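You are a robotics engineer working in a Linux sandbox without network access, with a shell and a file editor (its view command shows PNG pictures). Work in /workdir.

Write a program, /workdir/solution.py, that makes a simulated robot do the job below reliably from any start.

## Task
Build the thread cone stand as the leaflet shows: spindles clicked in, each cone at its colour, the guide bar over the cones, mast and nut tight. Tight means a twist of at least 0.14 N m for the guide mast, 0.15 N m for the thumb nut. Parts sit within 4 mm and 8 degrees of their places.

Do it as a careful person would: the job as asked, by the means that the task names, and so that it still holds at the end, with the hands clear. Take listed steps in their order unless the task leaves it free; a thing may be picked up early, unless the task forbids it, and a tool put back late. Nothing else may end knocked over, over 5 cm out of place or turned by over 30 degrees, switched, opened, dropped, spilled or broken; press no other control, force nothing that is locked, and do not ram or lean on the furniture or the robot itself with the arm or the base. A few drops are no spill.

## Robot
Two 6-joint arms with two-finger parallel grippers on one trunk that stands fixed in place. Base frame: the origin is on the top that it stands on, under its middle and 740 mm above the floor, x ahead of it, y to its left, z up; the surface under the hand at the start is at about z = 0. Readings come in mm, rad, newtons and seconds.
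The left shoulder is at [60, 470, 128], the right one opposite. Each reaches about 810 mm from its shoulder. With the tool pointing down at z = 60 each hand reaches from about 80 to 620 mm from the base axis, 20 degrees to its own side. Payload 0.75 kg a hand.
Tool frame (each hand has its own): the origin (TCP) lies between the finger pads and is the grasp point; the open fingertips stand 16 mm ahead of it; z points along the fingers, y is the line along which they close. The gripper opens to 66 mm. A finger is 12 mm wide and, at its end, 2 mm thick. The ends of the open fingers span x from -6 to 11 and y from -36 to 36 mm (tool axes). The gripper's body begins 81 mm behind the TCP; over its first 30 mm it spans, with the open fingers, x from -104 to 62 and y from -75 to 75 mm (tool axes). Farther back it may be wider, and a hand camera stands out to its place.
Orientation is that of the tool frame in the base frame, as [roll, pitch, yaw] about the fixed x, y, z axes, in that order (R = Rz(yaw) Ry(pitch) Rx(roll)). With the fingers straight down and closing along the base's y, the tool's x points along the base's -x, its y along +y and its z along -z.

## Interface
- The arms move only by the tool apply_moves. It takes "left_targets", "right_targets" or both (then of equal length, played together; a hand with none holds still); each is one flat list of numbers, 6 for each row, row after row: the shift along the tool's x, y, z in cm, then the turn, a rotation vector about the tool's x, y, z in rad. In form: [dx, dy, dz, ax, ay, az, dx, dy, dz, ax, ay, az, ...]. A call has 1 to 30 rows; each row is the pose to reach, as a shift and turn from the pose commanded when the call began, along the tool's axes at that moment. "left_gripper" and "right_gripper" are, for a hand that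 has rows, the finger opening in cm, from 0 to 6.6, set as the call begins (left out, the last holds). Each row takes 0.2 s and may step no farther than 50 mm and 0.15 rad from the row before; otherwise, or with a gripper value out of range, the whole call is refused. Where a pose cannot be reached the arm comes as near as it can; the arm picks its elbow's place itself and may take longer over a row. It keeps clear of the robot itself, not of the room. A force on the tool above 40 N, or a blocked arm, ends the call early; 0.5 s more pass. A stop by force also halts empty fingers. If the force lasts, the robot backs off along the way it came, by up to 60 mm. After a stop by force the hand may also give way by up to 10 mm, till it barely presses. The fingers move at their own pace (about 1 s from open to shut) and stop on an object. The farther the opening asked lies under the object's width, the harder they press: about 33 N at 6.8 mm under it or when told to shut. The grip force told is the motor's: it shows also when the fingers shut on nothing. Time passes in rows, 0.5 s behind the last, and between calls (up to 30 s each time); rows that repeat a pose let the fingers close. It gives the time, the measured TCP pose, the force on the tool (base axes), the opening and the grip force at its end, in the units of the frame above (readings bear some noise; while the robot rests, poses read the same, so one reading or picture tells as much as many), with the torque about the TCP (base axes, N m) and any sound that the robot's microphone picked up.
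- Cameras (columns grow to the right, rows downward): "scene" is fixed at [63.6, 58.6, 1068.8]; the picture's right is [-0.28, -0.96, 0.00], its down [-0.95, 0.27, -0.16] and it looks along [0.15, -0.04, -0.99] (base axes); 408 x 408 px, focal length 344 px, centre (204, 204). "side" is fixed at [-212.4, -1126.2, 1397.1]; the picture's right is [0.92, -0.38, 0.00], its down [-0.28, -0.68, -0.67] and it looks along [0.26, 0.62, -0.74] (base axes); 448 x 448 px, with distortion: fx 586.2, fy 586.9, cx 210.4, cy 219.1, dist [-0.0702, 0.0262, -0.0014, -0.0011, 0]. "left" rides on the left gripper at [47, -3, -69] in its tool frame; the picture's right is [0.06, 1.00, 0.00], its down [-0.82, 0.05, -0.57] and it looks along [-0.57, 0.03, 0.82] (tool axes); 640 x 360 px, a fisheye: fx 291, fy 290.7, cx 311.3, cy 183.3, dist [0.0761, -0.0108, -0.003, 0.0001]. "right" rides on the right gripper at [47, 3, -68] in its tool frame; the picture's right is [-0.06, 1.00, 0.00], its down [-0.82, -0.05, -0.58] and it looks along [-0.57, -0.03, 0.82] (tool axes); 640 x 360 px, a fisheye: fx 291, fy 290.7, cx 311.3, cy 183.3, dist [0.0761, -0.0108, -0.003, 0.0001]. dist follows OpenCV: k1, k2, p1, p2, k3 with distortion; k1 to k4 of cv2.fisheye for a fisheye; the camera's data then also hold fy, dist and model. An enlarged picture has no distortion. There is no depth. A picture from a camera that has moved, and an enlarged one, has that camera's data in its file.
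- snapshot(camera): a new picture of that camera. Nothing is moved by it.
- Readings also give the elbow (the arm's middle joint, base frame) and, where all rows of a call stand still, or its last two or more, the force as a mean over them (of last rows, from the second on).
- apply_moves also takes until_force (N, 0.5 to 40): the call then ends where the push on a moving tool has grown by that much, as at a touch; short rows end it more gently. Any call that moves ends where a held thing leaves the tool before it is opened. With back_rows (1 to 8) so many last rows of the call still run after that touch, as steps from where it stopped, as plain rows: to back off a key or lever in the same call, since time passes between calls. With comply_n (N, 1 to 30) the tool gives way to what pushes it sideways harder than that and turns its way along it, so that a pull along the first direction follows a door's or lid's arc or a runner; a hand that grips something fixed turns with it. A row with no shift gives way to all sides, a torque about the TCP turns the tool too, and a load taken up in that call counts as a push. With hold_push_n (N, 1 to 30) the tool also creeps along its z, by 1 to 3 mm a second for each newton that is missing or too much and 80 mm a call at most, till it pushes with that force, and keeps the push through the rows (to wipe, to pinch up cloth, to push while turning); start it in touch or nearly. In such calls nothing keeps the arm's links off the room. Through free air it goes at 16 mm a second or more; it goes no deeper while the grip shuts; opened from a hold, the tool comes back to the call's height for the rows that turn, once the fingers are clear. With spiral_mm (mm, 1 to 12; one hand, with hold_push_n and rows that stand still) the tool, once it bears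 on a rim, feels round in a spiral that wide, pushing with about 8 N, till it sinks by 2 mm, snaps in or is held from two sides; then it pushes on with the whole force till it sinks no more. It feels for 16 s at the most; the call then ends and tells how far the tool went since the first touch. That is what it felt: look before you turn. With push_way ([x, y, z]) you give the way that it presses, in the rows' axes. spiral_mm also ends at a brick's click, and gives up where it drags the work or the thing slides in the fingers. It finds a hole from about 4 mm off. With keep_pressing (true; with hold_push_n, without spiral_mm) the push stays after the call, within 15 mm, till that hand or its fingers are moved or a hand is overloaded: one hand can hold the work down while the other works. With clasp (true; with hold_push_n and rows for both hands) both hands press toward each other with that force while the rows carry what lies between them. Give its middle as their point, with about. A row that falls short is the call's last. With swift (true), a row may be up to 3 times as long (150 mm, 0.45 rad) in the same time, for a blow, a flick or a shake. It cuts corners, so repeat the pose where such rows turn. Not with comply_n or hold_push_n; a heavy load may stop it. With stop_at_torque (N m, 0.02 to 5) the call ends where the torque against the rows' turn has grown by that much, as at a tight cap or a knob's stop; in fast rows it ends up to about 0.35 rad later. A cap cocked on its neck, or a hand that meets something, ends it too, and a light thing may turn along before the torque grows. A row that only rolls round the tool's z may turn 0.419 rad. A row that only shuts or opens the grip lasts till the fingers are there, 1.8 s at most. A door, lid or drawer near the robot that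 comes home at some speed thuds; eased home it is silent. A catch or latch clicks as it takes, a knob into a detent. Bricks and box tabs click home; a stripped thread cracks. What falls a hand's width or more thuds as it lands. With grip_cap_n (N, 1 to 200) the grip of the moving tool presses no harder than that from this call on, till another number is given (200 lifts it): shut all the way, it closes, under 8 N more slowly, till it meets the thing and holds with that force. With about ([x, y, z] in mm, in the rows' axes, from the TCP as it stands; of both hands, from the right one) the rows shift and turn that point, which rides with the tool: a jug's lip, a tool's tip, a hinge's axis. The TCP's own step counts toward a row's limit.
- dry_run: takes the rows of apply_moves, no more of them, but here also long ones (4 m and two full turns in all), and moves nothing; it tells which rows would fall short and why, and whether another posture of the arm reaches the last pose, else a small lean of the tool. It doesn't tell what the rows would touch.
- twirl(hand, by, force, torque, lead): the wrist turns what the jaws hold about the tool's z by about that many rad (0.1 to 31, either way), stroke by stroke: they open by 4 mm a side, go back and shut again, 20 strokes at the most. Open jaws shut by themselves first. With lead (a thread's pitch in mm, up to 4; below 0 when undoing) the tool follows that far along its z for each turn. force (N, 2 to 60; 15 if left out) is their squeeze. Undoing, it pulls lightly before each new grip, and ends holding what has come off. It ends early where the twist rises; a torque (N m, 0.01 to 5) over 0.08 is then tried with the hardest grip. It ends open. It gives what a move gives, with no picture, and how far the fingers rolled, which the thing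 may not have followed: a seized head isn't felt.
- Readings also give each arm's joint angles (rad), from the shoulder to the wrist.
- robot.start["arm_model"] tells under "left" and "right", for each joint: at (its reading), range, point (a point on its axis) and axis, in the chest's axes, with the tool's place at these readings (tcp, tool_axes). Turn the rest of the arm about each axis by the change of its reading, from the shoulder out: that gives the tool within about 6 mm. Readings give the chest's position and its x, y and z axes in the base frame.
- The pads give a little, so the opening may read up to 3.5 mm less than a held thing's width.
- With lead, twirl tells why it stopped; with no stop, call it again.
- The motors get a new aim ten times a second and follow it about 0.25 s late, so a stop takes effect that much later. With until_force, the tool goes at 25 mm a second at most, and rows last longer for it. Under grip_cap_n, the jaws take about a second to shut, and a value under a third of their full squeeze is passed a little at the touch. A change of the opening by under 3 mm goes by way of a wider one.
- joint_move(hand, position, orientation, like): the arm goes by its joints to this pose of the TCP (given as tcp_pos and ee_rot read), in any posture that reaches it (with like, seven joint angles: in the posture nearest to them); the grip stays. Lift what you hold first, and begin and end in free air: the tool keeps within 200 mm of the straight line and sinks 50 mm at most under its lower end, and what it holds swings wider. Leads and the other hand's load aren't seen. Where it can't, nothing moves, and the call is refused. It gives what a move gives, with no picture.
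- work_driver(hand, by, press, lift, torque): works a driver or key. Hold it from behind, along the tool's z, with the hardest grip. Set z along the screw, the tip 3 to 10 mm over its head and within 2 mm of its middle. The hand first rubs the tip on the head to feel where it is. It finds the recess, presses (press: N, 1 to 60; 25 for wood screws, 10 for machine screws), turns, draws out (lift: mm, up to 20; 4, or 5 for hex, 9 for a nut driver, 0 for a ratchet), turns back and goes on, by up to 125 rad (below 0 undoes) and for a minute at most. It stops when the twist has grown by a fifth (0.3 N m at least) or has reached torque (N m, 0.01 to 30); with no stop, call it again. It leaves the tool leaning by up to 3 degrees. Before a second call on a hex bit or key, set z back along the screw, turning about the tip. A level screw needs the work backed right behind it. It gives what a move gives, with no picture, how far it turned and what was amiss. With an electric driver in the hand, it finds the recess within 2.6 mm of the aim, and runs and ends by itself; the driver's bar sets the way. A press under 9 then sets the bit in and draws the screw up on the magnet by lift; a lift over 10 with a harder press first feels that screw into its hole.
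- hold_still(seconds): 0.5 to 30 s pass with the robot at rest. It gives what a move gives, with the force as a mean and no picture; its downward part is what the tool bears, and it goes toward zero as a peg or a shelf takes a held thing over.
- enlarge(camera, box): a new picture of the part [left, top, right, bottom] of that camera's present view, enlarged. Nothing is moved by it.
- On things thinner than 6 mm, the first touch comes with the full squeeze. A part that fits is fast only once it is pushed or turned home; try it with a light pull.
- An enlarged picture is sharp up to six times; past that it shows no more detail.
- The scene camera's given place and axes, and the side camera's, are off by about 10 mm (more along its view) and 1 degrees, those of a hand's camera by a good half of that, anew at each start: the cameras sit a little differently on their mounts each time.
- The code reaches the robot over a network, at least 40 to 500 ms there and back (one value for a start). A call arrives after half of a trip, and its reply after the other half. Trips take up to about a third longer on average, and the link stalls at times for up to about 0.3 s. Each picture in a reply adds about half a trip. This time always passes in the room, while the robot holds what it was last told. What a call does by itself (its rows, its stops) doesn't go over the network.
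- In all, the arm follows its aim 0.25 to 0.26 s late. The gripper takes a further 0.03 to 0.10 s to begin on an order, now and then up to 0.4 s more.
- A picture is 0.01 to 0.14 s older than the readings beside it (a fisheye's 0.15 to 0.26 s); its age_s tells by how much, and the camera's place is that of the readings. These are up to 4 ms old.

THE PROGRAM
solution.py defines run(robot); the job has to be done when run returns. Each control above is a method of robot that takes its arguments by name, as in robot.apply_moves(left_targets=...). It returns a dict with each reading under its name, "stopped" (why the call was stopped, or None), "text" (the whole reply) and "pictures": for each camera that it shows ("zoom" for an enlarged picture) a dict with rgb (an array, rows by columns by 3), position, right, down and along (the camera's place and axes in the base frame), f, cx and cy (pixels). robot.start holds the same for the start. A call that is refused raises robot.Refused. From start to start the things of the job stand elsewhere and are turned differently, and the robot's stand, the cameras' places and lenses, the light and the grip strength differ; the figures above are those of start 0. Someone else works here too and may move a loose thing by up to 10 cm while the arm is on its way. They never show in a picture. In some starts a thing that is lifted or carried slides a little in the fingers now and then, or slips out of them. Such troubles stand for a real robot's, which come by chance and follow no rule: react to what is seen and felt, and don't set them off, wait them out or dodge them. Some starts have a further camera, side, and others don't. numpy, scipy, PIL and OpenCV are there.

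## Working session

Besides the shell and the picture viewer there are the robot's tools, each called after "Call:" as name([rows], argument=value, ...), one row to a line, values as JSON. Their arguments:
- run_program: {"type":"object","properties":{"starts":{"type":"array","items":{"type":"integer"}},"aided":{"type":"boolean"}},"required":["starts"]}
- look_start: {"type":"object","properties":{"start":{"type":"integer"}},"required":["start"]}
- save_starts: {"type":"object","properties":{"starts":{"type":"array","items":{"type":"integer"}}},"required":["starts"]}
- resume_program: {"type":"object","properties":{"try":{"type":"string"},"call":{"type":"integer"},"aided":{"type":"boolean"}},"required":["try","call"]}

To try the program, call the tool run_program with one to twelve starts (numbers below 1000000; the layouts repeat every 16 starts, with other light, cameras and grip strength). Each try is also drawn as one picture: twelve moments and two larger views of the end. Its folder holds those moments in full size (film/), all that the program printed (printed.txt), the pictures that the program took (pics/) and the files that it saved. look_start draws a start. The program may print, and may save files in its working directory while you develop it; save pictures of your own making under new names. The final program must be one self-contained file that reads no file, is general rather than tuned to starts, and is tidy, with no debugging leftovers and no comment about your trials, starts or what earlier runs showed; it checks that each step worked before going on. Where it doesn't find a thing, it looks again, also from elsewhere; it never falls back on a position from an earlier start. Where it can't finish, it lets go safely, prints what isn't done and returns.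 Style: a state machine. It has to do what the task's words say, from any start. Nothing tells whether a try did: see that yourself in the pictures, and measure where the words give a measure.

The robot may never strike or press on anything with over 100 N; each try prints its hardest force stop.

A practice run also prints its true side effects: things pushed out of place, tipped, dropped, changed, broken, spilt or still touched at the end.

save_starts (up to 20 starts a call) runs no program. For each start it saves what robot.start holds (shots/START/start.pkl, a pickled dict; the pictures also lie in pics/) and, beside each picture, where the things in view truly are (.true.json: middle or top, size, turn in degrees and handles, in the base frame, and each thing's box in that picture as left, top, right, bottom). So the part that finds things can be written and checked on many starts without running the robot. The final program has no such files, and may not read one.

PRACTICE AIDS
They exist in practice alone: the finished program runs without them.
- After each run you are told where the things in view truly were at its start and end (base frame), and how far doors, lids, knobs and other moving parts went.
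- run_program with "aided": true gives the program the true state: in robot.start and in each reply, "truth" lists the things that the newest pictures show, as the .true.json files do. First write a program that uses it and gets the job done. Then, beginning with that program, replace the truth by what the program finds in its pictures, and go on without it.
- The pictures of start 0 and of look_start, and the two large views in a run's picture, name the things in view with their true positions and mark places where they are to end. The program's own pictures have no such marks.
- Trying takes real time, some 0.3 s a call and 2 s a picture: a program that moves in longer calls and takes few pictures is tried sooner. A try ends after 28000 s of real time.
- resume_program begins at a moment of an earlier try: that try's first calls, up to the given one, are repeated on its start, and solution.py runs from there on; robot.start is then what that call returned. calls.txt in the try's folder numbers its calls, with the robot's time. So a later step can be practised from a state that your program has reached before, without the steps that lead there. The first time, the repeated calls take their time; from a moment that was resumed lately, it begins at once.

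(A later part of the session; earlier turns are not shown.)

```bash
cd /workdir; cat src/k_job.py
```

```text
# ---------------------------------------------------------------- the state machine

class Job:
    """Each state is a method that does its work and returns the next state."""

    PATIENCE = 16

    def __init__(self, robot):
        self.link, self.layout = Link(robot), Layout()
        self.hands = [Hand(self.link, side, self.layout) for side in ("left", "right")]
        self.layout.shoulders = [hand.linkage.shoulder for hand in self.hands]
        self.planner, self.surveyor = Planner(self.layout, self.hands), Surveyor(self.layout)
        self.hand = self.hands[0]
        self.seat = self.transfer = self.awkward = None
        self.troubles = self.in_a_row = 0
        self.in_line = False

    def run(self, state):
        while state:
            try:
                state = state()
            except (Trouble, ArithmeticError, IndexError, ValueError, cv2.error) as trouble:
                print(f"{state.__name__}: {trouble}")
                self.troubles += 1
                self.in_a_row += 1
                state = self.recover if self.in_a_row < self.PATIENCE else self.give_up

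    def use(self, hand):
        """Only one arm is over the table at a time."""
        if hand is not self.hand:
            self.hand.park()
        self.hand = hand
        return hand

    def begin(self):
        for hand in self.hands:
            self.hand = hand
            hand.withdraw()
        return self.survey

    def survey(self):
        """Looks over the table with the fixed cameras."""
        for hand in self.hands:
            hand.park()
        self.transfer = None
        for camera in ("scene", "side"):
            if camera in self.link.robot.start["pictures"] and (camera == "scene" or self.layout.lost()):
                self.surveyor.survey(camera, table_view(self.link, camera))
        return self.search if self.layout.base is None else self.calibrate

    def calibrate(self):
        for k, hand in enumerate(self.hands):
            if hand.calibration.mount_sighting is None:
                self.use(hand).calibrate()
                self.layout.shoulders[k] = hand.linkage.shoulder + hand.calibration.theta[10:13]
        return self.search if self.layout.lost() else self.choose

    def search(self):
        """Looks for what is lost with the hands' cameras."""
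        for hand in self.hands:
            for q in hand.lookouts():
                if self.layout.base is None:
                    self.use(hand).go(q, 66)
                    if self.surveyor.anchor(hand.aimed(self.link.picture(hand.side)), hand.calibration.doubt(hand.q)):
                        return self.survey
                elif self.layout.lost():
                    self.use(hand).go(q, 66)
                    self.surveyor.take_stock(Finder(self.layout, hand.look()), self.troubles > 0)
        return self.give_up if self.layout.base is None else self.choose

    def choose(self):
        """Decides on the next step of the leaflet."""
        layout, self.transfer = self.layout, None
        seats = [seat for seat in layout.seats if not seat.done]
        if not seats or self.in_a_row >= self.PATIENCE:
            return self.give_up if seats else self.straighten
        self.seat = seats[0]
        seats = [seat for seat in seats if seat.kind is self.seat.kind]
        loose = [part for part in layout.parts if part.T is not None and not part.seat and any(seat.takes(part) for seat in seats)]
        kind = self.seat.kind
        for seat in seats:
            there = [part for part in loose if seat.takes(part) and (layout.engaged if kind.thread else layout.sits)(seat, part.T)]
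            if there and not seat.part and kind.name != "spindle":
                seat.fill(there[0], not kind.thread)
            if seat.part:
                self.seat = seat
                return self.inspect
        if not loose:
            self.in_a_row += 4
            raise Trouble(f"no part for the {self.seat} is to be found")
        loose = [part for part in loose if any(layout.crowds(part, seat) for seat in seats)] or loose
        self.transfer = self.planner.next_transfer(seats, loose)
        self.awkward = min(loose, key=lambda part: part.failures)
        return self.pick if self.transfer else self.free_up

    def free_up(self):
        """Looks closely at a part that no hand can take, and pushes it out into the open."""
        part, expected = self.awkward, self.awkward.T
        part.failures += 1
        hand = self.use(min(self.hands, key=lambda hand: length(hand.linkage.shoulder - expected[:3, 3])))
        part.T = hand.observe(part, [expected], part.shape.wobble(expected, 3.0))
        if part.T is None:
            self.layout.misled.append((part.kind, expected))
            raise Trouble(f"the {part} is not where it was")
        hand, run_, shift = self.planner.shove(part)
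        self.use(hand).shove(*run_)
        part.T, part.doubt = shifted(part.T, shift), 5.0
        self.in_a_row += 1
        return self.survey

    def pick(self):
        self.use(self.transfer.hand).pick(self.transfer)
        return self.place if self.transfer.seat else self.set_down

    def set_down(self):
        self.hand.set_down(self.transfer.goal)
        self.in_a_row += 1
        return self.choose

    def place(self):
        hand, seat = self.hand, self.transfer.seat
        self.link.heard.clear()
        hand.enter(seat)
        if seat.kind.name == "nut":
            hand.stroke()
        else:
            hand.lower(self.layout.seat_pose(seat, seat.kind.rest + seat.kind.thread))
        if seat.kind.name == "spindle":
            hand.click()
        return self.let_go

    def let_go(self):
        hand, self.seat = self.hand, self.transfer.seat
        hand.part.T = hand.held
        self.seat.fill(hand.part, False)
        hand.release(hand.grasp.opening)
        self.seat.fast = hand.clicked() if self.seat.kind.name == "spindle" else not self.seat.kind.thread
        return self.inspect

    def inspect(self):
        """Checks the part on the seat, where it may have slid down; one that sits wrong is loose again."""
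        layout, seat, part = self.layout, self.seat, self.seat.part
        rest, check = layout.turned_seat(seat, part.T), layout.engaged if seat.kind.thread and not seat.fast else layout.sits
        steps = 0 if seat.kind.thread else int(length((part.T - rest)[:3, 3]) / 2)
        guesses = blend(part.T, rest, np.linspace(0, 1, steps + 1))
        part.T = self.hand.observe(part, guesses, part.shape.wobble(part.T, 1.5), lambda T: check(seat, T))
        if seat.fast and layout.sits(seat, part.T):
            seat.done, self.in_a_row = True, self.in_a_row * (seat.kind.name == "nut")
            part.T = layout.turned_seat(seat, part.T)
            return self.choose
        if seat.kind.thread and layout.engaged(seat, part.T):
            return self.straighten if seat.kind.guide else self.fasten
        seat.vacate()
        raise Trouble(f"the {part} does not sit right")

    def straighten(self):
        """Brings the bar into line over the cones, where it is not."""
        layout, bar, nut = self.layout, self.layout.part("bar"), self.layout.seats[-1]
        for _ in range(4):
            spread = freedom(bar.T, bar.T[:3, 3], 0.5 * np.eye(3), np.diag([0.006, 0.006, 0.03]))
            found = self.hand.observe(bar, bar.T @ pose(about(2, span(np.pi / 2, 0.03))), spread)
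            if found is None:
                raise Trouble("the bar does not show on the mast")
            askew = np.arctan(np.tan(yaw_of(inverse(layout.base) @ found)))
            bar.T = layout.seat_pose(bar.seat) @ pose(about(2, askew))
            self.in_line = abs(askew) < (0.028 if nut.done else 0.02)
            if self.in_line:
                return self.finish if nut.done else self.fasten
            nut.fast = nut.done = False
            self.use(self.planner.swinging(bar)).swing(bar, layout.seat_pose(bar.seat))
        raise Trouble("the bar does not stay in line")

    def fasten(self):
        """One stroke on the mast or the nut."""
        seat, self.in_line = self.seat, False
        seat.strokes += 1
        if seat.strokes > 25:
            return self.give_up
        hand, T = self.planner.screwing(seat)
        seat.fast = self.use(hand).screw(seat.part, T)
        seat.part.T = self.layout.seat_pose(seat, max(seat.part.T[2, 3] - 1, seat.kind.rest))
        return self.inspect

    def recover(self):
        """After any trouble: saves a part that is still held; else gets clear and looks anew."""
        hand, transfer = self.hand, self.transfer
        if hand.holds_something:
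            transfer.troubles += 1
            if transfer.seat and self.layout.engaged(transfer.seat, hand.held):
                return self.let_go
            return self.carry_on if transfer.troubles < 5 else self.put_away
        if transfer:
            transfer.part.failures += 1
        if hand.part:
            hand.part.T = None
        hand.back_off()
        return self.survey

    def carry_on(self):
        self.hand.regain()
        return self.place if self.transfer.seat else self.set_down

    def put_away(self):
        """Sets down a part that does not get to its goal, to take it anew."""
        hand, part = self.hand, self.hand.part
        part.failures += 1
        spot = self.planner.refuge(hand) if self.transfer.troubles < 8 else None
        if spot is not None and self.transfer.troubles < 6:
            hand.set_down(spot)
            return self.survey
        if spot is not None:
            hand.travel(shifted(hand.tool_for(spot, [60]), 60 * UP))
        hand.lay_down()
        return self.survey

    def give_up(self):
        hand = self.hand
        if self.in_a_row < self.PATIENCE + 2:
            hand.lay_down() if hand.holds_something else hand.back_off()
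        return self.finish

    def finish(self):
        if self.in_a_row < self.PATIENCE + 4:
            self.hand.park()
        missing = [str(seat) for seat in self.layout.seats if not seat.done] if self.layout.seats else ["all (no base found)"]
        missing += [] if self.in_line else ["bar in line over the cones"]
        print("Not done: " + ", ".join(missing) if missing else "The stand is built.")
        return None


def run(robot):
    job = Job(robot)
    job.run(job.begin)
```

```bash
cd /workdir; cat src/h_layout.py
```

```text
# ---------------------------------------------------------------- the parts and where they are

PAD = np.array([1.5, 0.0, 6.0])
ON_AXIS = np.array([0.0, 0.0, 6.0])
TIP_CORNERS = np.array([(-1.3, 0.0, 15.3), (8.6, 0.0, 15.3)])
BACK_OFF = 45.0


class Grasp:
    """A way to hold a part: the pads at a height on its axis, the fingers leaning off that axis.
    A bite limits how far the fingertips reach past the axis, for thin parts that lie."""

    def __init__(self, shape, height, lean, cost, bite=np.inf, pad=PAD):
        self.height, self.lean, self.cost = height, np.radians(lean), cost
        T = pose(DOWN @ about(1, -self.lean), height * UP) @ pose(p=-pad)
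        forward = np.sign(T[0, 2])
        T[0, 3] -= forward * max((carry(T, TIP_CORNERS)[:, 0] * forward).max() - bite, 0)
        self.T = flat_pose(0, 0, np.pi / 2) @ T
        self.pad = carry(inverse(self.T), height * UP)
        self.width = 2 * shape.radius_at(np.clip(height + span(8, 1), 0.1, shape.height - 0.1)).max()
        self.opening = min(self.width + 18, 66.0)
        run = np.array([backed(self.T, distance) for distance in (0, 15, 30)])
        self.possible = gaps(shape.blocks(np.eye(4)), placed(run, hand_balls(self.opening))).min() > 1


@dataclass(eq=False)
class Kind:
    """One sort of thing. Heights on the stand are those of its foot over the table."""

    name: str
    shape: Solid
    colour: tuple = None        # None for bare metal
    usual: tuple = (0,)         # tilts in degrees at which it is laid out ...
    raised: float = 0.0         # ... so far over the surface
    fallen: tuple = ()          # further tilts at which it may come to rest
    lying: float = 90.0         # its tilt on its side
    balance: float = 0.0        # the height of its middle of weight
    styles: list = ()           # ways to hold it
    guide: str = None           # the kind over whose top it goes
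    play: float = 2.0           # how far off centre it still goes in
    entry: float = None         # where it meets the stand
    depth: float = 3.0          # so far under that it is in
    rest: float = None          # where it ends
    thread: float = 0.0         # how much of the way there is screwed
    head: float = None          # the height at which it is gripped for that

    def __post_init__(self):
        self.grasps = [grasp for grasp in (Grasp(self.shape, *style) for style in self.styles) if grasp.possible]
        self.turning = Grasp(self.shape, self.head, 0, 0, pad=ON_AXIS) if self.thread else None


def styles(height, costs, *more):
    return [(height, lean, cost, *more) for lean, cost in costs.items()]


ANY_LEAN = {0: 2, 15: 0, 30: 1, 45: 4, 60: 9, -15: 3, -30: 5, -45: 7, -60: 12}
OVERTURNING = {lean: 10 for lean in (90, 120, 135, 150, -90, -120, -135, -150)}
KINDS = {kind.name: kind for kind in (
    Kind("cone", CONE, usual=(0, 95.9), lying=95.9, balance=36, play=4.0, entry=94.0, rest=33.0,
         styles=styles(56, ANY_LEAN) + styles(40, {45: 8, 60: 10, -45: 10, -60: 12})
         + styles(32, {90: 10, 115: 12, 135: 16, -90: 12, -115: 14}, 6.0)),
    Kind("rack", RACK, (160, 131, 80)),
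    Kind("bar", BAR, (198, 194, 167), raised=10.0, fallen=(0,), balance=4.5, guide="mast", entry=192.0, rest=175.0,
         styles=styles(11.5, {0: 0}) + styles(12.5, {12: 3, -12: 3, 25: 8, -25: 8})),
    Kind("mast", MAST, fallen=(90.3,), lying=90.3, balance=73, entry=36.0, rest=BASE_TOP, thread=5.3, head=143,
         styles=styles(140, {0: 0, 15: 2, 30: 5, 45: 9, -15: 4}) + styles(85, {45: 12, 60: 12, -45: 14, -60: 14, 90: 20})),
    Kind("adapter", ADAPTER, (150, 147, 124), usual=(0, 23), fallen=(105.3, 180), lying=105.3, balance=13,
         guide="spindle", entry=94.0, depth=5.5, rest=BASE_TOP, styles=styles(23, ANY_LEAN) + styles(16, OVERTURNING)),
    Kind("nut", NUT, (44, 44, 38), fallen=(90, 180), balance=9, guide="mast", entry=192.0, depth=1.5, rest=184.0, thread=5.3,
         head=17, styles=styles(12, {0: 0}, np.inf, ON_AXIS) + styles(11, {30: 20, 45: 20, -45: 20}) + styles(6, OVERTURNING)),
    Kind("spindle", SPINDLE, usual=(), fallen=(90, 0), balance=40, entry=BASE_TOP, rest=13.0,
         styles=styles(54, {20: 2, 30: 0, 45: 4}) + styles(49, {53: 10, 60: 16}) + styles(44, {35: 12, 45: 12, 60: 14, -45: 18, 90: 20}, 1.8)))}


class Part:
    """A thing of the kit. Its pose T is None while it is lost; its seat is None while it is loose."""

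    def __init__(self, name, thread_colour=None):
        self.kind, self.shape, self.thread_colour = KINDS[name], KINDS[name].shape, thread_colour
        self.colour = tuple(0.74 * np.array(THREAD_COLOURS[thread_colour])) if thread_colour else self.kind.colour
        self.T = self.seat = None
        self.doubt = 3.0
        self.failures = 0

    def __str__(self):
        return f"{self.thread_colour} cone" if self.thread_colour else self.kind.name


class Seat:
    """A place on the stand. Its part is fast once it is clicked in or tight, and done once it is seen to sit."""

    def __init__(self, name, y=0.0, thread_colour=None):
        self.kind, self.y, self.thread_colour = KINDS[name], y, thread_colour
        self.part = None
        self.fast = self.done = False
        self.strokes = 0

    def __str__(self):
        return " ".join(filter(None, [self.thread_colour, self.kind.name, self.y and f"at {self.y:+.0f} mm"]))

    def takes(self, part):
        return part.kind is self.kind and part.thread_colour == self.thread_colour

    def fill(self, part, fast):
        self.part, self.fast, part.seat = part, fast, self

    def vacate(self):
        self.part.seat = None
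        self.part, self.fast, self.done = None, False, False


class Layout(Bench):
    """All that is known to stand on the table."""

    def __init__(self):
        super().__init__()
        self.shoulders = []
        self.parts = [Part("cone", colour) for colour in THREAD_COLOURS]
        self.parts += [Part(name) for name in ["rack", "bar", "mast"] + 4 * ["adapter"] + ["nut"] + 4 * ["spindle"]]
        self.seats = []
        self.holders, self.clutter, self.misled = {}, [], []

    def list_seats(self, colours):
        """The seats in the leaflet's order of steps; colours are those of the labels, by seat."""
        self.seats = [Seat("mast")] + [Seat(name, y) for name in ("spindle", "adapter") for y in sorted(SEATS)]
        self.seats += [Seat("cone", y, colours[y]) for y in sorted(SEATS, key=abs)] + [Seat("bar"), Seat("nut")]

    def part(self, name):
        return next(part for part in self.parts if part.kind.name == name)

    def lost(self):
        return [part for part in self.parts if part.T is None]

    def seat_pose(self, seat, z=None):
        return self.base @ pose(p=(0, seat.y, seat.kind.rest if z is None else z))

    def within(self, seat, T, height):
        """Whether the pose T is upright over the seat, with the foot no higher than that."""
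        off = inverse(self.seat_pose(seat, height)) @ T
        return length(off[:2, 3]) < 4.5 and off[2, 3] < 0 and tilt_of(T) < 0.12

    def engaged(self, seat, T):
        return T is not None and self.within(seat, T, seat.kind.entry - seat.kind.depth)

    def sits(self, seat, T):
        return T is not None and self.within(seat, T, seat.kind.rest + (2.5 if seat.kind.thread else 4.5))

    def turned_seat(self, seat, T):
        """The seat's pose, turned about its axis as the pose T is."""
        return self.seat_pose(seat) @ pose(about(2, yaw_of(inverse(self.base) @ T)))

    def crowds(self, part, seat):
        """Whether a loose part takes up room that the seat's part needs."""
        balls = placed(part.T, part.shape.balls())
        return (length(balls[:, :2] - self.seat_pose(seat)[:2, 3]) - balls[:, 3]).min() < seat.kind.shape.radius + 2

    def move_base(self, base):
        for part in self.parts:
            if part.seat:
                part.T = base @ inverse(self.base) @ part.T
        self.base = base

    def level(self, points):
        """The height of the surface under the points."""
        on = [(np.abs(carry(inverse(T), points)[..., :2]) < half).all(-1) for T, half in ((self.base, BASE_HALF), (self.mat, MAT_HALF))]
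        return np.select(on, [BASE_TOP, MAT_TOP], 0.0)

    def off_mat(self, points):
        """How far the points lie beyond the mat's edge; less than 0 on the mat."""
        return (np.abs(carry(inverse(self.mat), points)[..., :2]) - MAT_HALF).max(-1)

    def guide(self, seat):
        """The part over whose top the seat's part has to go, if any."""
        return next((other.part for other in self.seats if other.kind.name == seat.kind.guide and other.y == seat.y), None)

    def lift(self, part):
        """How far to lift a part to get it clear, also of the spindle or stud that it may be on."""
        seats = [seat for seat in self.seats if seat.kind is part.kind and length((self.seat_pose(seat) - part.T)[:2, 3]) < 12]
        return max([30.0] + [seat.kind.entry + 12 - part.T[2, 3] for seat in seats])

    def locate(self, view, doubt):
        """Corrects a view's predicted pose, and the base's. Gives the information gained, or None."""
        predicted, off = view.T, np.sqrt(np.diag(doubt)[:3].max())
        if off > 12:
            view.T = self.base @ inverse(self.search_base(view, self.base, 100, span(0.14, 0.02))[1]) @ view.T
        if off > 1.5 and self.fit_marks(view, np.r_[[15.0] * 3, [0.07] * 3]):
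            doubt = np.diag(np.r_[[5.0] * 3, [0.03] * 3] ** 2)
        information, base, on_base, on_mat = self.fit_edges(view, doubt, 0.7)
        if on_base + on_mat < 25:
            view.T = predicted
            return None
        self.move_base(base)
        return information

    def solids(self, *but):
        solids = [(BASE, self.base), (STUD, shifted(self.base, BASE_TOP * UP))]
        return solids + [(part.shape, part.T) for part in self.parts if part not in but and part.T is not None]

    def note_holders(self):
        """The bar is laid out on two rests, the mast on a peg; these stay behind."""
        bar, mast = self.part("bar").T, self.part("mast").T
        if bar is not None:
            self.holders.setdefault("bar", block(shifted(bar, -KINDS["bar"].raised * UP), (21, 95, 10)))
        if mast is not None:
            self.holders.setdefault("mast", post(*mast[:2, 3], 4, MAT_TOP + 15))

    def leaflet(self):
        """The leaflet leans back from just behind the mat."""
        foot = self.mat @ pose(about(1, np.radians(27)), (MAT_HALF[0] + 20, 0, 0))
        return block(foot @ pose(p=(150, 0, 150)), (150, 330, 170))

    def fixtures(self):
        """What stands round the work and is not to be touched."""
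        x, y, _ = np.mean(self.shoulders, 0) - (60, 0, 0)
        blocks = [self.leaflet(), post(x, y, 40, 1200), post(x, y, 62, 30)]
        for x, y, _ in self.shoulders:
            blocks += [post(x, y, 112, 25), post(x, y, 82, 90), post(x, y, 62, 165), block(flat_pose(x - 135, y, 0), (75, 56, 85))]
        return blocks + self.clutter

    def blocks(self, but=None):
        if self.base is None:
            return []
        blocks = [block(flat_pose(0, 0, 0, -50), (3000, 3000, 50)), block(self.mat, (*MAT_HALF, MAT_TOP))]
        return blocks + list(self.holders.values()) + self.fixtures() + [b for shape, T in self.solids(but) for b in shape.blocks(T)]


# ---------------------------------------------------------------- choosing hands and grasps

class Transfer:
    """One hand takes a part to its seat or, if seat is None, to a resting pose on the way."""

    def __init__(self, hand, part, grasp, turn_, seat, goal):
        self.hand, self.part, self.grasp, self.seat, self.goal = hand, part, grasp, seat, goal
        self.grip = turn_ @ grasp.T
        self.troubles = 0


class Planner:
    """Finds grasps that are free both where a part is and where it goes."""

    def __init__(self, layout, hands):
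        self.layout, self.hands = layout, hands

    def rate(self, hand, part, T, grasps, rises, blocks):
        """The least cost of each grasp with the part at T, and the part's turn that gives it."""
        costs, turns = np.full(len(grasps), np.inf), [None] * len(grasps)
        for k, grasp in enumerate(grasps):
            tools = T @ part.shape.turns @ grasp.T
            slant = np.abs(tools[:, 2, 1])
            usable = np.nonzero((tools[:, 2, 2] < -0.45) & (slant < 0.4))[0]
            if len(usable):
                runs = np.stack([tools, backed(tools, BACK_OFF)] + [shifted(tools, rise * UP) for rise in rises], 1)[usable]
                cost = Mover(hand, blocks, grasp.opening).rate(runs) + 40 * slant[usable]
                costs[k] = cost.min() + 0.3 * abs(grasp.height - part.kind.balance) * np.sin(tilt_of(T))
                turns[k] = part.shape.turns[usable[cost.argmin()]]
        return costs, turns

    def at_rest(self, part, T):
        blocks = self.layout.blocks(part)
        return [self.rate(hand, part, T, part.kind.grasps, [30], blocks) for hand in self.hands]

    def at_seat(self, part, seat):
        kind, blocks = part.kind, self.layout.blocks(part)
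        drop = kind.entry - kind.rest
        costs = [self.rate(hand, part, self.layout.seat_pose(seat), kind.grasps, [drop / 2, drop + 22], blocks)[0] for hand in self.hands]
        return np.array(costs) + np.array([np.inf if kind.name == "nut" and grasp.lean else 0 for grasp in kind.grasps])

    def best(self, part, picks, places, seat=None, goal=None):
        """The cheapest transfer, and its cost."""
        total = np.array([costs for costs, _ in picks]) + places + [grasp.cost for grasp in part.kind.grasps]
        if part.failures:
            total += np.random.default_rng(part.failures).uniform(0, 5 * min(part.failures, 4), total.shape)
        h, k = np.unravel_index(total.argmin(), total.shape)
        if not np.isfinite(total[h, k]):
            return np.inf, None
        return total[h, k], Transfer(self.hands[h], part, part.kind.grasps[k], picks[h][1][k], seat, goal)

    def screwing(self, seat):
        """The hand that can best turn the seat's part from above, and the tool's pose with the wrist wound back."""
        grasp, options = seat.kind.turning, []
        height = np.clip(seat.part.T[2, 3], seat.kind.rest, seat.kind.rest + seat.kind.thread)
        tools = self.layout.seat_pose(seat, height) @ seat.kind.shape.turns @ grasp.T
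        for hand in self.hands:
            tool = tools[np.abs(hand.posture(tools)[:, 5]).argmin()]
            cost = Mover(hand, self.layout.blocks(seat.part), grasp.opening).rate(np.array([[tool, backed(tool, 35)]]))[0]
            options.append((cost, hand, tools[np.abs(hand.posture(tools)[:, 5] + hand.STROKE - 0.1).argmin()]))
        cost, hand, tool = min(options, key=lambda option: option[0])
        if not np.isfinite(cost):
            raise Trouble(f"no hand can turn the {seat}")
        return hand, tool

    def swinging(self, bar):
        """The hand that can best turn the bar into line."""
        costs = [hand.fork(bar, self.layout.seat_pose(bar.seat))[1] for hand in self.hands]
        if not np.isfinite(min(costs)):
            raise Trouble("no hand can turn the bar")
        return self.hands[np.argmin(costs)]

    def resting_poses(self, part, upright, hands):
        """Free spots on the mat for setting the part down, those in easy reach of the hands first."""
        layout = self.layout
        spots = carry(layout.mat, grid(span(120, 15), span(360, 20), [0.0]))
        blocks = layout.blocks(part)[2:]
        extent = part.shape.radius if upright else part.shape.reach
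        room = gaps(blocks, np.c_[spots[:, :2], np.full((len(spots), 2), (20.0, 0.0))][:, None]) - extent
        room = np.minimum(room, 8 - extent - layout.off_mat(spots))
        reach = np.max([np.abs(length(spots[:, :2] - hand.linkage.shoulder[:2]) - 340) for hand in hands], 0)
        chosen = []
        for i in np.argsort(reach - 2 * np.minimum(room, 30)):
            if room[i] > 12 and len(chosen) < 7 and all(length(spots[i] - other) > 50 for other in chosen):
                chosen.append(spots[i])
        if upright:
            return [part.shape.resting(x, y, MAT_TOP) for x, y, _ in chosen if part.kind.name != "spindle"]
        return [part.shape.resting(x, y, MAT_TOP, azimuth, np.radians(part.kind.lying)) for x, y, _ in chosen[:3]
                for azimuth in np.arange(4) * np.pi / 2]

    def refuge(self, hand):
        """A resting pose at which the hand can leave what it holds, or None."""
        part = hand.part
        for upright in (True, False):
            for T in self.resting_poses(part, upright, [hand]):
                if np.isfinite(hand.tools_for(T, [30, 60])[1].min()):
                    return T
        return None

    def relays(self, part, picks, places, upright, between):
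        """Transfers to resting poses from which the part gets on more easily, with their costs."""
        able = [hand for hand, (costs, _) in zip(self.hands, picks) if np.isfinite(costs.min())]
        options, can_stand = [], np.array([0 if abs(grasp.lean) < 1.1 else np.inf for grasp in part.kind.grasps])
        for T in self.resting_poses(part, upright, self.hands if between else able[:1]) if able else ():
            there = self.at_rest(part, T)
            first, relay = self.best(part, picks, np.array([costs for costs, _ in there]), None, T)
            second, standing_up = (self.best(part, there, onward)[0] for onward in (places, can_stand))
            if tilt_of(T) < tilt_of(part.T) - 1:
                second = min(second, 130 + min(standing_up, 70))
            elif not upright:
                second = min(second, 200 + standing_up, 300 if length((T - part.T)[:2, 3]) > 100 else np.inf)
            options.append((max(first, second) + 25, relay))
        return options

    def next_transfer(self, seats, parts):
        """The best transfer toward one of the seats, if need be by way of a resting pose; None if there is none."""
        pairs = [(seat, part) for seat in seats for part in parts if seat.takes(part)]
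        picks = {part: self.at_rest(part, part.T) for part in {part for _, part in pairs}}
        places = {seat: self.at_seat(part, seat) for seat, part in dict(pairs).items()}
        options = []
        for seat, part in pairs:
            cost, transfer = self.best(part, picks[part], places[seat], seat)
            options.append((cost + 8 * seats.index(seat) + 10 * part.failures, transfer))
        cost, transfer = min(options, key=lambda option: option[0])
        if cost < 75:
            return transfer
        pairs.sort(key=lambda pair: np.min([costs for costs, _ in picks[pair[1]]]) + 10 * pair[1].failures)
        for upright, between, enough in ((True, True, 100), (True, False, 120), (False, False, 140), (False, True, 140)):
            for seat, part in pairs[:4]:
                if min(cost for cost, _ in options) > enough:
                    options += self.relays(part, picks[part], places[seat], upright, between)
        cost, transfer = min(options, key=lambda option: option[0])
        return transfer if np.isfinite(cost) else None

    def open_ways(self, part):
        """Free shifts of a part along the surface, first those after which it is easiest to take."""
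        layout, middle = self.layout, carry(part.T, part.shape.middle)
        blocks, balls, options = layout.blocks(part)[2:], placed(part.T, part.shape.balls()), []
        places = self.at_seat(part, next(seat for seat in layout.seats if seat.takes(part) and not seat.part))
        for way in ring(12):
            for distance in (40, 80, 130):
                room = gaps(blocks, balls + np.outer(np.arange(0, distance + 1, 10), np.r_[way, 0])[:, None])
                step = layout.level(middle + distance * way) - layout.level(middle)
                if room.min() < min(room[0], 3) - 1 or step > 0 or layout.off_mat(middle + distance * way) > max(layout.off_mat(middle), 40):
                    break
                picks = self.at_rest(part, shifted(part.T, distance * way + step * UP))
                cost = min(self.best(part, picks, places)[0], self.best(part, picks, 50)[0], 250 - room[-1] - 0.4 * distance)
                options.append((cost + 0.1 * distance, way, distance))
        return [option[1:] for option in sorted(options, key=lambda option: option[0])]

    def shove(self, part):
        """The hand and the tool's first and last pose for pushing a part out into the open, and the part's shift."""
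        layout, middle = self.layout, carry(part.T, part.shape.middle)
        balls, level = placed(part.T, part.shape.balls()), layout.level(middle)
        turns = np.arange(8) * np.pi / 4
        tools = pose(np.array([about(2, side) @ about(1, lean) @ about(2, yaw - side) @ DOWN
                               for lean, side, yaw in grid((0.2, 0.55, 0.9), turns, turns)]))
        corners = carry(tools, TIP_CORNERS)
        tools = shifted(tools, np.c_[middle[:2] - corners[..., :2].mean(1), level + min(0.7 * (middle[2] - level), 7) - corners[..., 2].min(1)])
        for way, distance in self.open_ways(part):
            in_line = np.abs((middle - balls[:, :3]) @ np.cross(UP, way)) < balls[:, 3] + 12
            behind = ((middle - balls[:, :3]) @ way + balls[:, 3])[in_line].max()
            for gap in (6, 14):
                runs = np.stack([shifted(tools, shift * way) for shift in np.linspace(-gap, distance - 3, 5) - behind], 1)
                runs = np.concatenate([backed(runs[:, :1], BACK_OFF), runs], 1)
                costs = np.array([Mover(hand, layout.blocks(part), 0).rate(runs) + Mover(hand, layout.blocks(), 0).rate(runs[:, :2])
                                  for hand in self.hands])
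                if np.isfinite(costs.min()):
                    h, k = np.unravel_index(costs.argmin(), costs.shape)
                    return self.hands[h], runs[k, [1, -1]], distance * way
        raise Trouble(f"no hand gets at the {part}")
```

```bash
cd /workdir; cat src/i_hand.py
```

```text
# ---------------------------------------------------------------- looking, taking, placing and screwing

class Hand(Arm):
    """An arm at work. While it has a part, hold is that part's pose in the tool's frame."""

    PARKED = np.array([0.86, -0.5, 1.92, 0.0, 1.74, 0.0])
    TOUR = [(-50, 60, 270, 0, 0, 0), (-40, 40, 180, -70, 15, 110), (-30, 30, 170, -20, 42, 120),
            (-40, 50, 170, 60, 20, 90), (-30, 60, 180, -30, 35, 180), (-10, 40, 180, -120, 35, 60)]
    LOOKOUTS = [(65, 330, 15), (85, 225, 20), (45, 230, 30), (42, 380, 10), (10, 260, 20)]
    HOVER = 22.0
    STROKE = 2.8
    TIGHT, AMPLE = 0.2, 0.31

    def __init__(self, link, side, layout):
        super().__init__(link, side)
        self.layout = layout
        self.mirror = 1 if side == "left" else -1
        self.home = self.PARKED * [self.mirror, 1, 1, 1, 1, 1]
        self.part = self.grasp = self.hold = None

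    # ---- seeing

    def aimed(self, view):
        view.T = self.tool @ self.calibration.mount()
        view.hand = (self.tool, self.width)
        return view

    def look(self):
        """Takes a picture, and finds from the edges of base and mat where the hand truly is."""
        self.correction = np.eye(4)
        view = self.aimed(self.link.picture(self.side))
        information = self.layout.locate(view, self.calibration.doubt(self.q))
        if information is not None:
            self.calibration.learn(self.q, view.T, information)
            self.correction = view.T @ inverse(self.calibration.camera(self.q))
        return self.aimed(view)

    def lookouts(self):
        """Postures high over this arm's half of the table, from which the camera sees all of it."""
        shoulder, postures = self.linkage.shoulder, []
        for azimuth, out, lean in self.LOOKOUTS:
            facing = about(2, np.radians(-self.mirror * azimuth))
            postures.append(self.posture(pose(facing @ about(1, np.radians(lean)) @ DOWN, shoulder + facing @ (out, 0, 125))))
        return postures

    def calibrate(self):
        """Looks at the base from several sides, with the fingers now open and now half shut."""
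        shots = []
        for x, y, z, yaw, lean, side in self.TOUR:
            yaw, lean, side = np.radians([self.mirror * yaw, lean, self.mirror * side])
            R = about(2, side) @ about(1, lean) @ about(2, yaw - side) @ DOWN
            shifts = np.array(sorted(grid(span(40, 20) - 20, self.mirror * np.arange(0, 200, 20), [0, 40, 80]), key=length))
            stops = pose(R, self.layout.base[:3, 3] + (x, self.mirror * y, z) + shifts)
            free = np.isfinite(self.mover(66).rate(stops[:, None], 30.0))
            if free.any():
                opening = (66, 30)[len(shots) % 2]
                self.travel(stops[free.argmax()], opening)
                shots.append((self.look(), opening))
        if len(self.calibration.sightings) < 3:
            raise Trouble(f"the {self.side} camera does not find the base")
        fit_mount(self.calibration, shots)

    def zoom(self, points):
        """An enlarged picture of the points."""
        size = self.lens.size
        uv = np.clip(self.aimed(self.lens).project(points), 0, size)
        side = np.clip(np.ptp(uv, axis=0).max() + 36, 80, size[1])
        low = np.clip((uv.max(0) + uv.min(0) - side) / 2, 0, size - side)
        return self.aimed(self.link.picture(self.side, [*low, *(low + side)]))

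    def covers(self, but):
        held = [(self.part.shape, self.held)] if self.part not in (None, but) else []
        return self.layout.solids(but, self.part) + held

    def examine(self, part, T, spread, points=None):
        """The part's pose from an enlarged picture, or None if it does not show near T."""
        view = self.zoom(carry(T, part.shape.hull if points is None else points))
        view.covers = self.covers(part)
        for widening in (1, 3):
            found, score, _ = fit_shape(part.shape, T, spread * widening, [view])
            if score > 0.4:
                return found
        return None

    def way_up(self, part):
        """The part's pose or, if that suits a close picture better, the same overturned."""
        view, other = self.zoom(carry(part.T, part.shape.hull)), part.shape.overturned(part.T)
        view.covers = self.covers(part)
        other = fit_shape(part.shape, other, part.shape.wobble(other, 2.0), [view])[0]
        return max((part.T, other), key=lambda T: likeness(part.shape, T, view, 0.4))

    def viewpoints(self, part):
        """Yields None if the hand is near the part, then free poses from which it shows well, from two sides."""
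        middle, covers = carry(part.T, part.shape.middle), self.covers(part)
        if length(self.tool[:3, 3] - middle) < part.shape.height + 80:
            yield None
        tools = np.array([backed(pose(about(2, yaw) @ DOWN @ about(1, -lean), middle), part.shape.height / 2 + distance)
                          for yaw, lean, distance in grid(np.arange(12) * np.pi / 6, (0.0, 0.5), (50, 100))])
        costs, points, chosen = self.mover(66).rate(tools[:, None], 15.0), carry(part.T, part.shape.body), []
        for k in np.nonzero(np.isfinite(costs))[0]:
            self.lens.T, self.lens.hand, self.lens.covers = tools[k] @ self.calibration.mount(), (tools[k], 66), covers
            costs[k] += 60 * self.lens.hidden(points).mean() + 0.1 * length(self.lens.eye - middle)
        for k in np.argsort(costs)[:np.isfinite(costs).sum()]:
            if len(chosen) < 2 and all(length(difference(tools[k], other)[3:]) > 0.8 for other in chosen):
                chosen.append(tools[k])
                yield tools[k]

    def observe(self, part, guesses, spread, wanted=lambda T: True):
        """The pose of a part that is near one of the guesses, or None.
        Unless it shows as wanted from here, it is also looked at from elsewhere."""
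        seen = None
        for T in self.viewpoints(part):
            if T is not None:
                self.travel(T, 66)
            view = self.look()
            view.covers = self.covers(part)
            guess = max(guesses, key=lambda T: Sighting(part.shape, T, view).likeness(T[None], 1.5)[0])
            found = self.examine(part, guess, spread)
            if found is not None and wanted(found):
                return found
            seen = seen if found is None else found
        return seen

    @property
    def held(self):
        return self.tool @ self.hold

    @property
    def holds_something(self):
        return self.part is not None and self.width > 2.0

    def check_hold(self, slide=1.0):
        """Measures how the part sits in the fingers."""
        if not self.holds_something:
            raise Trouble(f"the {self.part} has slipped out of the fingers")
        x, y, z = self.tool[:3, :3].T
        spread = freedom(self.held, carry(self.tool, self.grasp.pad), [slide * x, 0.4 * y, slide * z],
                         [0.008 * x, 0.008 * z, slide * y / self.part.shape.reach])
        found = self.examine(self.part, self.held, spread)
        if found is None:
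            raise Trouble(f"the {self.part} does not show in the fingers")
        self.hold = inverse(self.tool) @ found

    # ---- moving

    def mover(self, opening=0.0):
        load = placed(self.hold, self.part.shape.balls()) if self.part else None
        return Mover(self, self.layout.blocks(self.part), max(opening, self.width), load)

    def travel(self, T, opening=None):
        self.correction = np.eye(4)
        self.go(self.posture(T), opening)

    def go(self, q, opening=None):
        if not self.command_known:
            self.renew_command()
        self.mover(opening or 0.0).go(q, opening)

    def withdraw(self):
        """From the start, with nothing seen yet: up and in, then round to the side."""
        self.renew_command()
        mover = Mover(self, [], 66)
        high = mover.raised(self.q, max(290 - self.tool[2, 3], 0), 60)
        corners = [self.q, high, np.r_[high[0], self.home[1:]], self.home]
        self.follow(np.concatenate([mover.between(a, b, 35) for a, b in zip(corners, corners[1:])]))

    def park(self):
        if np.abs(self.q - self.home).max() > 0.1:
            self.correction = np.eye(4)
            self.go(self.home)

    def settle(self, T, point, tolerance=0.8):
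        """Steers a point of the tool to where it lies at the pose T, sideways more closely than in height."""
        for _ in range(4):
            miss = carry(T, point) - carry(self.tool, point)
            if miss[2] < -2.5:
                self.sink(point, -miss[2])
            elif miss[2] > 2.5:
                self.glide(T, 4)
            elif length(miss[:2]) > tolerance:
                self.steer(point, miss[:2])

    def reach_in(self, T, pad, tolerance=0.8):
        """The last stretch to a grasp."""
        if self.mover().clearance(self.line(T, 6)).min() < -0.5:
            raise Trouble("something is in the way of the fingers")
        self.glide(backed(T, 12.0), 11)
        self.glide(T, 5)
        self.settle(T, pad, tolerance)
        if length(carry(T, pad) - carry(self.tool, pad)) > 6:
            raise Trouble("the fingers do not get to their place")

    def ease_to(self, T):
        """Glides to a pose nearby, unless the way there is tighter than where the hand is."""
        mover, path = self.mover(), self.line(T, 6)
        if self.linkage.slack(path).min() > 0 and mover.clearance(path).min() > min(mover.clearance(self.q) - 2, 5):
            self.glide(T, 6, free=False)

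    def release(self, opening):
        """Opens the fingers and draws them back, as far as the arm reaches."""
        self.fingers(opening)
        self.part = None
        path = self.line(backed(self.tool, BACK_OFF), 9)
        self.follow(path[np.minimum.accumulate(self.linkage.slack(path)) > 0])

    def back_off(self):
        """Gets clear of whatever the fingers may touch."""
        self.part = None
        if self.width < 60:
            self.fingers(self.width + 16)
        if self.tool[2, 3] < 260:
            self.ease_to(backed(self.tool, BACK_OFF))

    # ---- taking and placing

    def pick(self, transfer):
        part, grasp = transfer.part, transfer.grasp
        self.travel(backed(part.T @ transfer.grip, BACK_OFF), grasp.opening)
        self.look()
        expected, part.T = part.T, self.examine(part, part.T, part.shape.wobble(part.T, part.doubt))
        if part.T is None:
            self.layout.misled.append((part.kind, expected))
            raise Trouble(f"the {part} is not where it was")
        if part.failures and 180 in part.kind.fallen:
            part.T = self.way_up(part)
        part.doubt = 1.5
        if part.shape.apart(part.T, expected) > 12:
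            raise Trouble(f"the {part} has shifted")
        self.reach_in(part.T @ transfer.grip, grasp.pad)
        self.shut(part, grasp)
        planned = inverse(transfer.grip)
        self.hold = nudged(planned, difference(inverse(self.tool) @ part.T, planned) * [1, 0, 1, 0, 1, 0])
        self.part, self.grasp = part, grasp
        self.glide(shifted(self.tool, self.layout.lift(part) * UP), 5, free=False)
        self.check_hold(1.5)

    def shut(self, part, grasp):
        self.fingers(0)
        if abs(self.width - grasp.width + 2.2) > 4.5 or self.width < 2:
            raise Trouble(f"the fingers did not close on the {part}")

    def shove(self, first, last):
        """Pushes something along with the shut fingers, from one pose of the tool to another."""
        self.travel(backed(first, BACK_OFF), 0)
        self.look()
        self.reach_in(first, TIP_CORNERS.mean(0), 1.5)
        self.glide(last, 5, free=False)
        self.glide(shifted(last, 5 * unit((first - last)[:3, 3])), 5, free=False)
        self.ease_to(backed(self.tool, BACK_OFF))

    def regain(self):
        """After a mishap: lifts the held part clear, and finds how it now sits in the fingers."""
        if self.mover().clearance(self.q) < 20:
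            self.ease_to(shifted(self.tool, 25 * UP))
        self.look()
        self.check_hold(3.0)

    def tools_for(self, goal, rises):
        """The poses of the tool that put the held part at the goal, and their costs."""
        tools = goal @ self.part.shape.turns @ inverse(self.hold)
        runs = np.stack([tools, backed(tools, BACK_OFF)] + [shifted(tools, rise * UP) for rise in rises], 1)
        return tools, Mover(self, self.layout.blocks(self.part), self.grasp.opening).rate(runs, -0.5)

    def tool_for(self, goal, rises, wind=0.0):
        """The best of those poses; wind favours a wound-back wrist."""
        tools, costs = self.tools_for(goal, rises)
        if not np.isfinite(costs.min()):
            raise Trouble(f"the {self.part} cannot be placed as it is held")
        return tools[(costs + wind * self.posture(tools)[:, 5]).argmin()]

    def peek(self, tool, point):
        """A pose near the given one from which the held part does not hide the point."""
        marks = point + np.r_[3.5 * ring(6), [-6 * UP]]
        mover = self.mover()
        for shift in sorted(grid(span(36, 9), span(36, 9), [0, 12]), key=length):
            T = shifted(tool, shift)
            camera = T @ self.calibration.mount()
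            local = inverse(T @ self.hold)
            hidden = self.part.shape.hides(carry(local, camera[:3, 3]), carry(local, marks), 1.0)
            hidden |= fingers_hide(T, self.width, camera[:3, 3], marks)
            if not hidden.any() and self.lens.inside(self.lens.project(marks, camera), 10).all():
                if np.isfinite(mover.rate(np.array([[T, tool]]), 8.0)[0]):
                    return T
        return tool

    def find_mouth(self, seat):
        """Where the part's foot is to meet the stand; the top of a spindle or of the mast is measured."""
        mouth, guide = self.layout.seat_pose(seat, seat.kind.entry), self.layout.guide(seat)
        if guide:
            height = guide.shape.height
            spread = freedom(guide.T, guide.T[:3, 3], turns=np.eye(3)[:2] * 0.8 / height)
            found = self.examine(guide, guide.T, spread, grid(span(8, 8), span(8, 8), [height - 16, height + 4]))
            if found is not None:
                mouth[:2, 3] = carry(found, height * UP)[:2]
        return mouth

    def feed(self, mouth, kind):
        """Centres the part's foot over the mouth and lowers it in, wiggling if it catches. False if it stays out."""
        foot = self.hold[:3, 3]
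        for _ in range(7):
            miss, arc = (mouth - self.held)[:3, 3], self.levers(foot)[:, 1]
            aside = miss[:2] - miss[2] * arc[:2] / arc[2]
            if miss[2] > -1.2:
                self.glide(shifted(self.tool, np.r_[aside, miss[2] + 6]), 4)
            elif length(aside) > kind.play / 4:
                self.steer(foot, aside)
            else:
                break
        if length(aside) > 2.5 * kind.play:
            return False
        self.sink(foot, max((self.held - mouth)[2, 3], 0) + min(kind.depth, 3) + 1.5)
        met = self.held[:3, 3]
        for nudge in np.r_[np.zeros((1, 3)), 1.5 * ring(6)]:
            sunk = (mouth - self.held)[2, 3]
            if sunk > kind.depth or (nudge.any() and sunk < 2):
                break
            if nudge.any():
                self.steer(foot, (met + nudge - self.held[:3, 3])[:2])
            self.sink(foot, 5.5)
        return (mouth - self.held)[2, 3] > kind.depth

    def turn_at(self, T):
        """The held part's turn about the z of T, as far as that turn does not matter."""
        yaw = yaw_of(inverse(T) @ self.held)
        return np.pi * round(yaw / np.pi) if isinstance(self.part.shape, Slab) else yaw

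    def lower(self, goal):
        """Slides the held part straight down to the goal's level and on till it rests."""
        start, drop = self.tool, (self.held - goal)[2, 3] - 2
        for stage in np.linspace(0, drop, int(drop / 22) + 2)[1:] if drop > 3 else ():
            self.glide(shifted(start, -stage * UP), 5, free=False)
            if (start - self.tool)[2, 3] < stage - 6:
                break
        stuck = False
        for _ in range(6):
            pressed, stuck = stuck, self.sink(self.hold[:3, 3], 6.0 if stuck else 3.5) < 1.5
            if stuck and (pressed or (self.held - goal)[2, 3] < 2.5):
                break

    def enter(self, seat):
        """Brings the held part into its seat's mouth."""
        layout, kind = self.layout, seat.kind
        drop = kind.entry - kind.rest
        tool = self.tool_for(layout.seat_pose(seat), [drop / 2, drop + self.HOVER], 4.0 * (kind.name == "nut"))
        hover = shifted(tool, (drop + self.HOVER) * UP)
        if kind.guide:
            hover = self.peek(hover, layout.seat_pose(seat, kind.entry)[:3, 3])
        self.travel(hover)
        for aside in np.r_[np.zeros((2, 3)), 1.5 * ring(5)]:
            self.look()
            self.check_hold()
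            mouth = shifted(self.find_mouth(seat), aside)
            over = mouth @ pose(about(2, self.turn_at(mouth))) @ inverse(self.hold)
            self.glide(shifted(over, 14 * UP))
            self.glide(shifted(over, 5 * UP), 4)
            if self.feed(mouth, kind):
                return
            self.glide(shifted(self.tool, 10 * UP), 5, free=False)
            self.glide(hover)
        raise Trouble(f"the {self.part} does not go onto its seat")

    def set_down(self, goal):
        """Puts the held part on the mat at the goal."""
        self.travel(shifted(self.tool_for(goal, [30]), 30 * UP))
        self.look()
        self.check_hold()
        T = goal @ pose(about(2, self.turn_at(goal))) @ inverse(self.hold)
        self.glide(shifted(T, 5 * UP), 7)
        self.lower(goal)
        self.part.T, self.part.doubt = self.held, 2.0
        self.release(self.grasp.opening)

    def lay_down(self):
        """Lowers whatever is held till it touches, and lets go of it."""
        pad = self.grasp.pad
        while carry(self.tool, pad)[2] > self.layout.level(self.tool[:3, 3]) + 14 and self.holds_something:
            before = self.tool[2, 3]
            self.glide(shifted(self.tool, -7 * UP), 4, free=False)
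            if before - self.tool[2, 3] < 3.5 and self.sink(pad, 5.0) < 1.5:
                break
        self.part.T = None
        self.back_off()

    # ---- screwing

    def twist(self):
        return -float(self.read("ft_torque") @ self.tool[:3, 2])

    def stroke(self):
        """One clockwise stroke with what the fingers hold. Where the twist rises it goes on in small
        steps, till that is ample or the fingers slip. Gives the highest twist that lasted, or 0."""
        while not self.spin(self.STROKE, 0.22, stop_at_torque=0.1):
            twists, peak = [], 0.0
            while len(twists) < 12 and self.command[5] < self.STROKE + 0.15 and peak < self.AMPLE:
                self.spin(self.command[5] + 0.05)
                twists.append(self.twist())
                if len(twists) > 2:
                    peak = max(peak, np.mean(twists[-3:]))
                if len(twists) > 3 and peak < 0.1:
                    break
            if peak > 0.13 or self.command[5] > self.STROKE - 0.2:
                return peak if self.command[5] < self.STROKE + 0.15 or peak > self.AMPLE else 0.0
        return 0.0

    def screw(self, part, T):
        """Gives the part one stroke from the tool's pose T. True if it is tight then."""
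        grasp = part.kind.turning
        self.travel(backed(T, 35), grasp.opening)
        self.look()
        self.reach_in(T, grasp.pad, 1.0)
        self.relax()
        self.shut(part, grasp)
        twist = self.stroke()
        self.release(grasp.opening)
        return twist > self.TIGHT

    def fork(self, bar, goal):
        """The best run of tool poses that turns the bar about the mast to the goal, and its cost."""
        grasp = Grasp(BAR, 9, 0, 0, pad=ON_AXIS)
        forks = np.array([pose(p=(0, y, 0)) @ turn_ @ grasp.T for y in (-84, 84, -60, 60) for turn_ in BAR.turns])
        tools = blend(bar.T, goal, np.linspace(0, 1, 12)) @ forks[:, None]
        runs = np.concatenate([backed(tools[:, :1], 35), tools, backed(tools[:, -1:], 35)], 1)
        costs = Mover(self, self.layout.blocks(bar), 44).rate(runs) + np.repeat([0, 6], 4)
        return tools[costs.argmin()], costs.min()

    def swing(self, bar, goal):
        """Turns the bar about the mast to the goal, with the fingers as a loose fork."""
        tools = self.fork(bar, goal)[0]
        self.travel(backed(tools[0], 35), 44)
        self.look()
        self.reach_in(tools[0], ON_AXIS, 1.5)
        self.fingers(2 * BAR.half[0] + 1)
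        self.follow(self.posture(tools), free=False)
        self.settle(tools[-1], ON_AXIS, 0.6)
        bar.T = goal
        self.release(36)

    def clicked(self):
        return [sound for sound in self.link.heard if sound in ("snap", "pop")][-1:] == ["snap"]

    def click(self):
        """Pushes the held spindle till it is heard to snap in."""
        for push in (4, 5.5, 7, 8):
            if not self.clicked():
                self.sink(self.hold[:3, 3], push)
        if not self.clicked():
            raise Trouble("the spindle does not click in")
```

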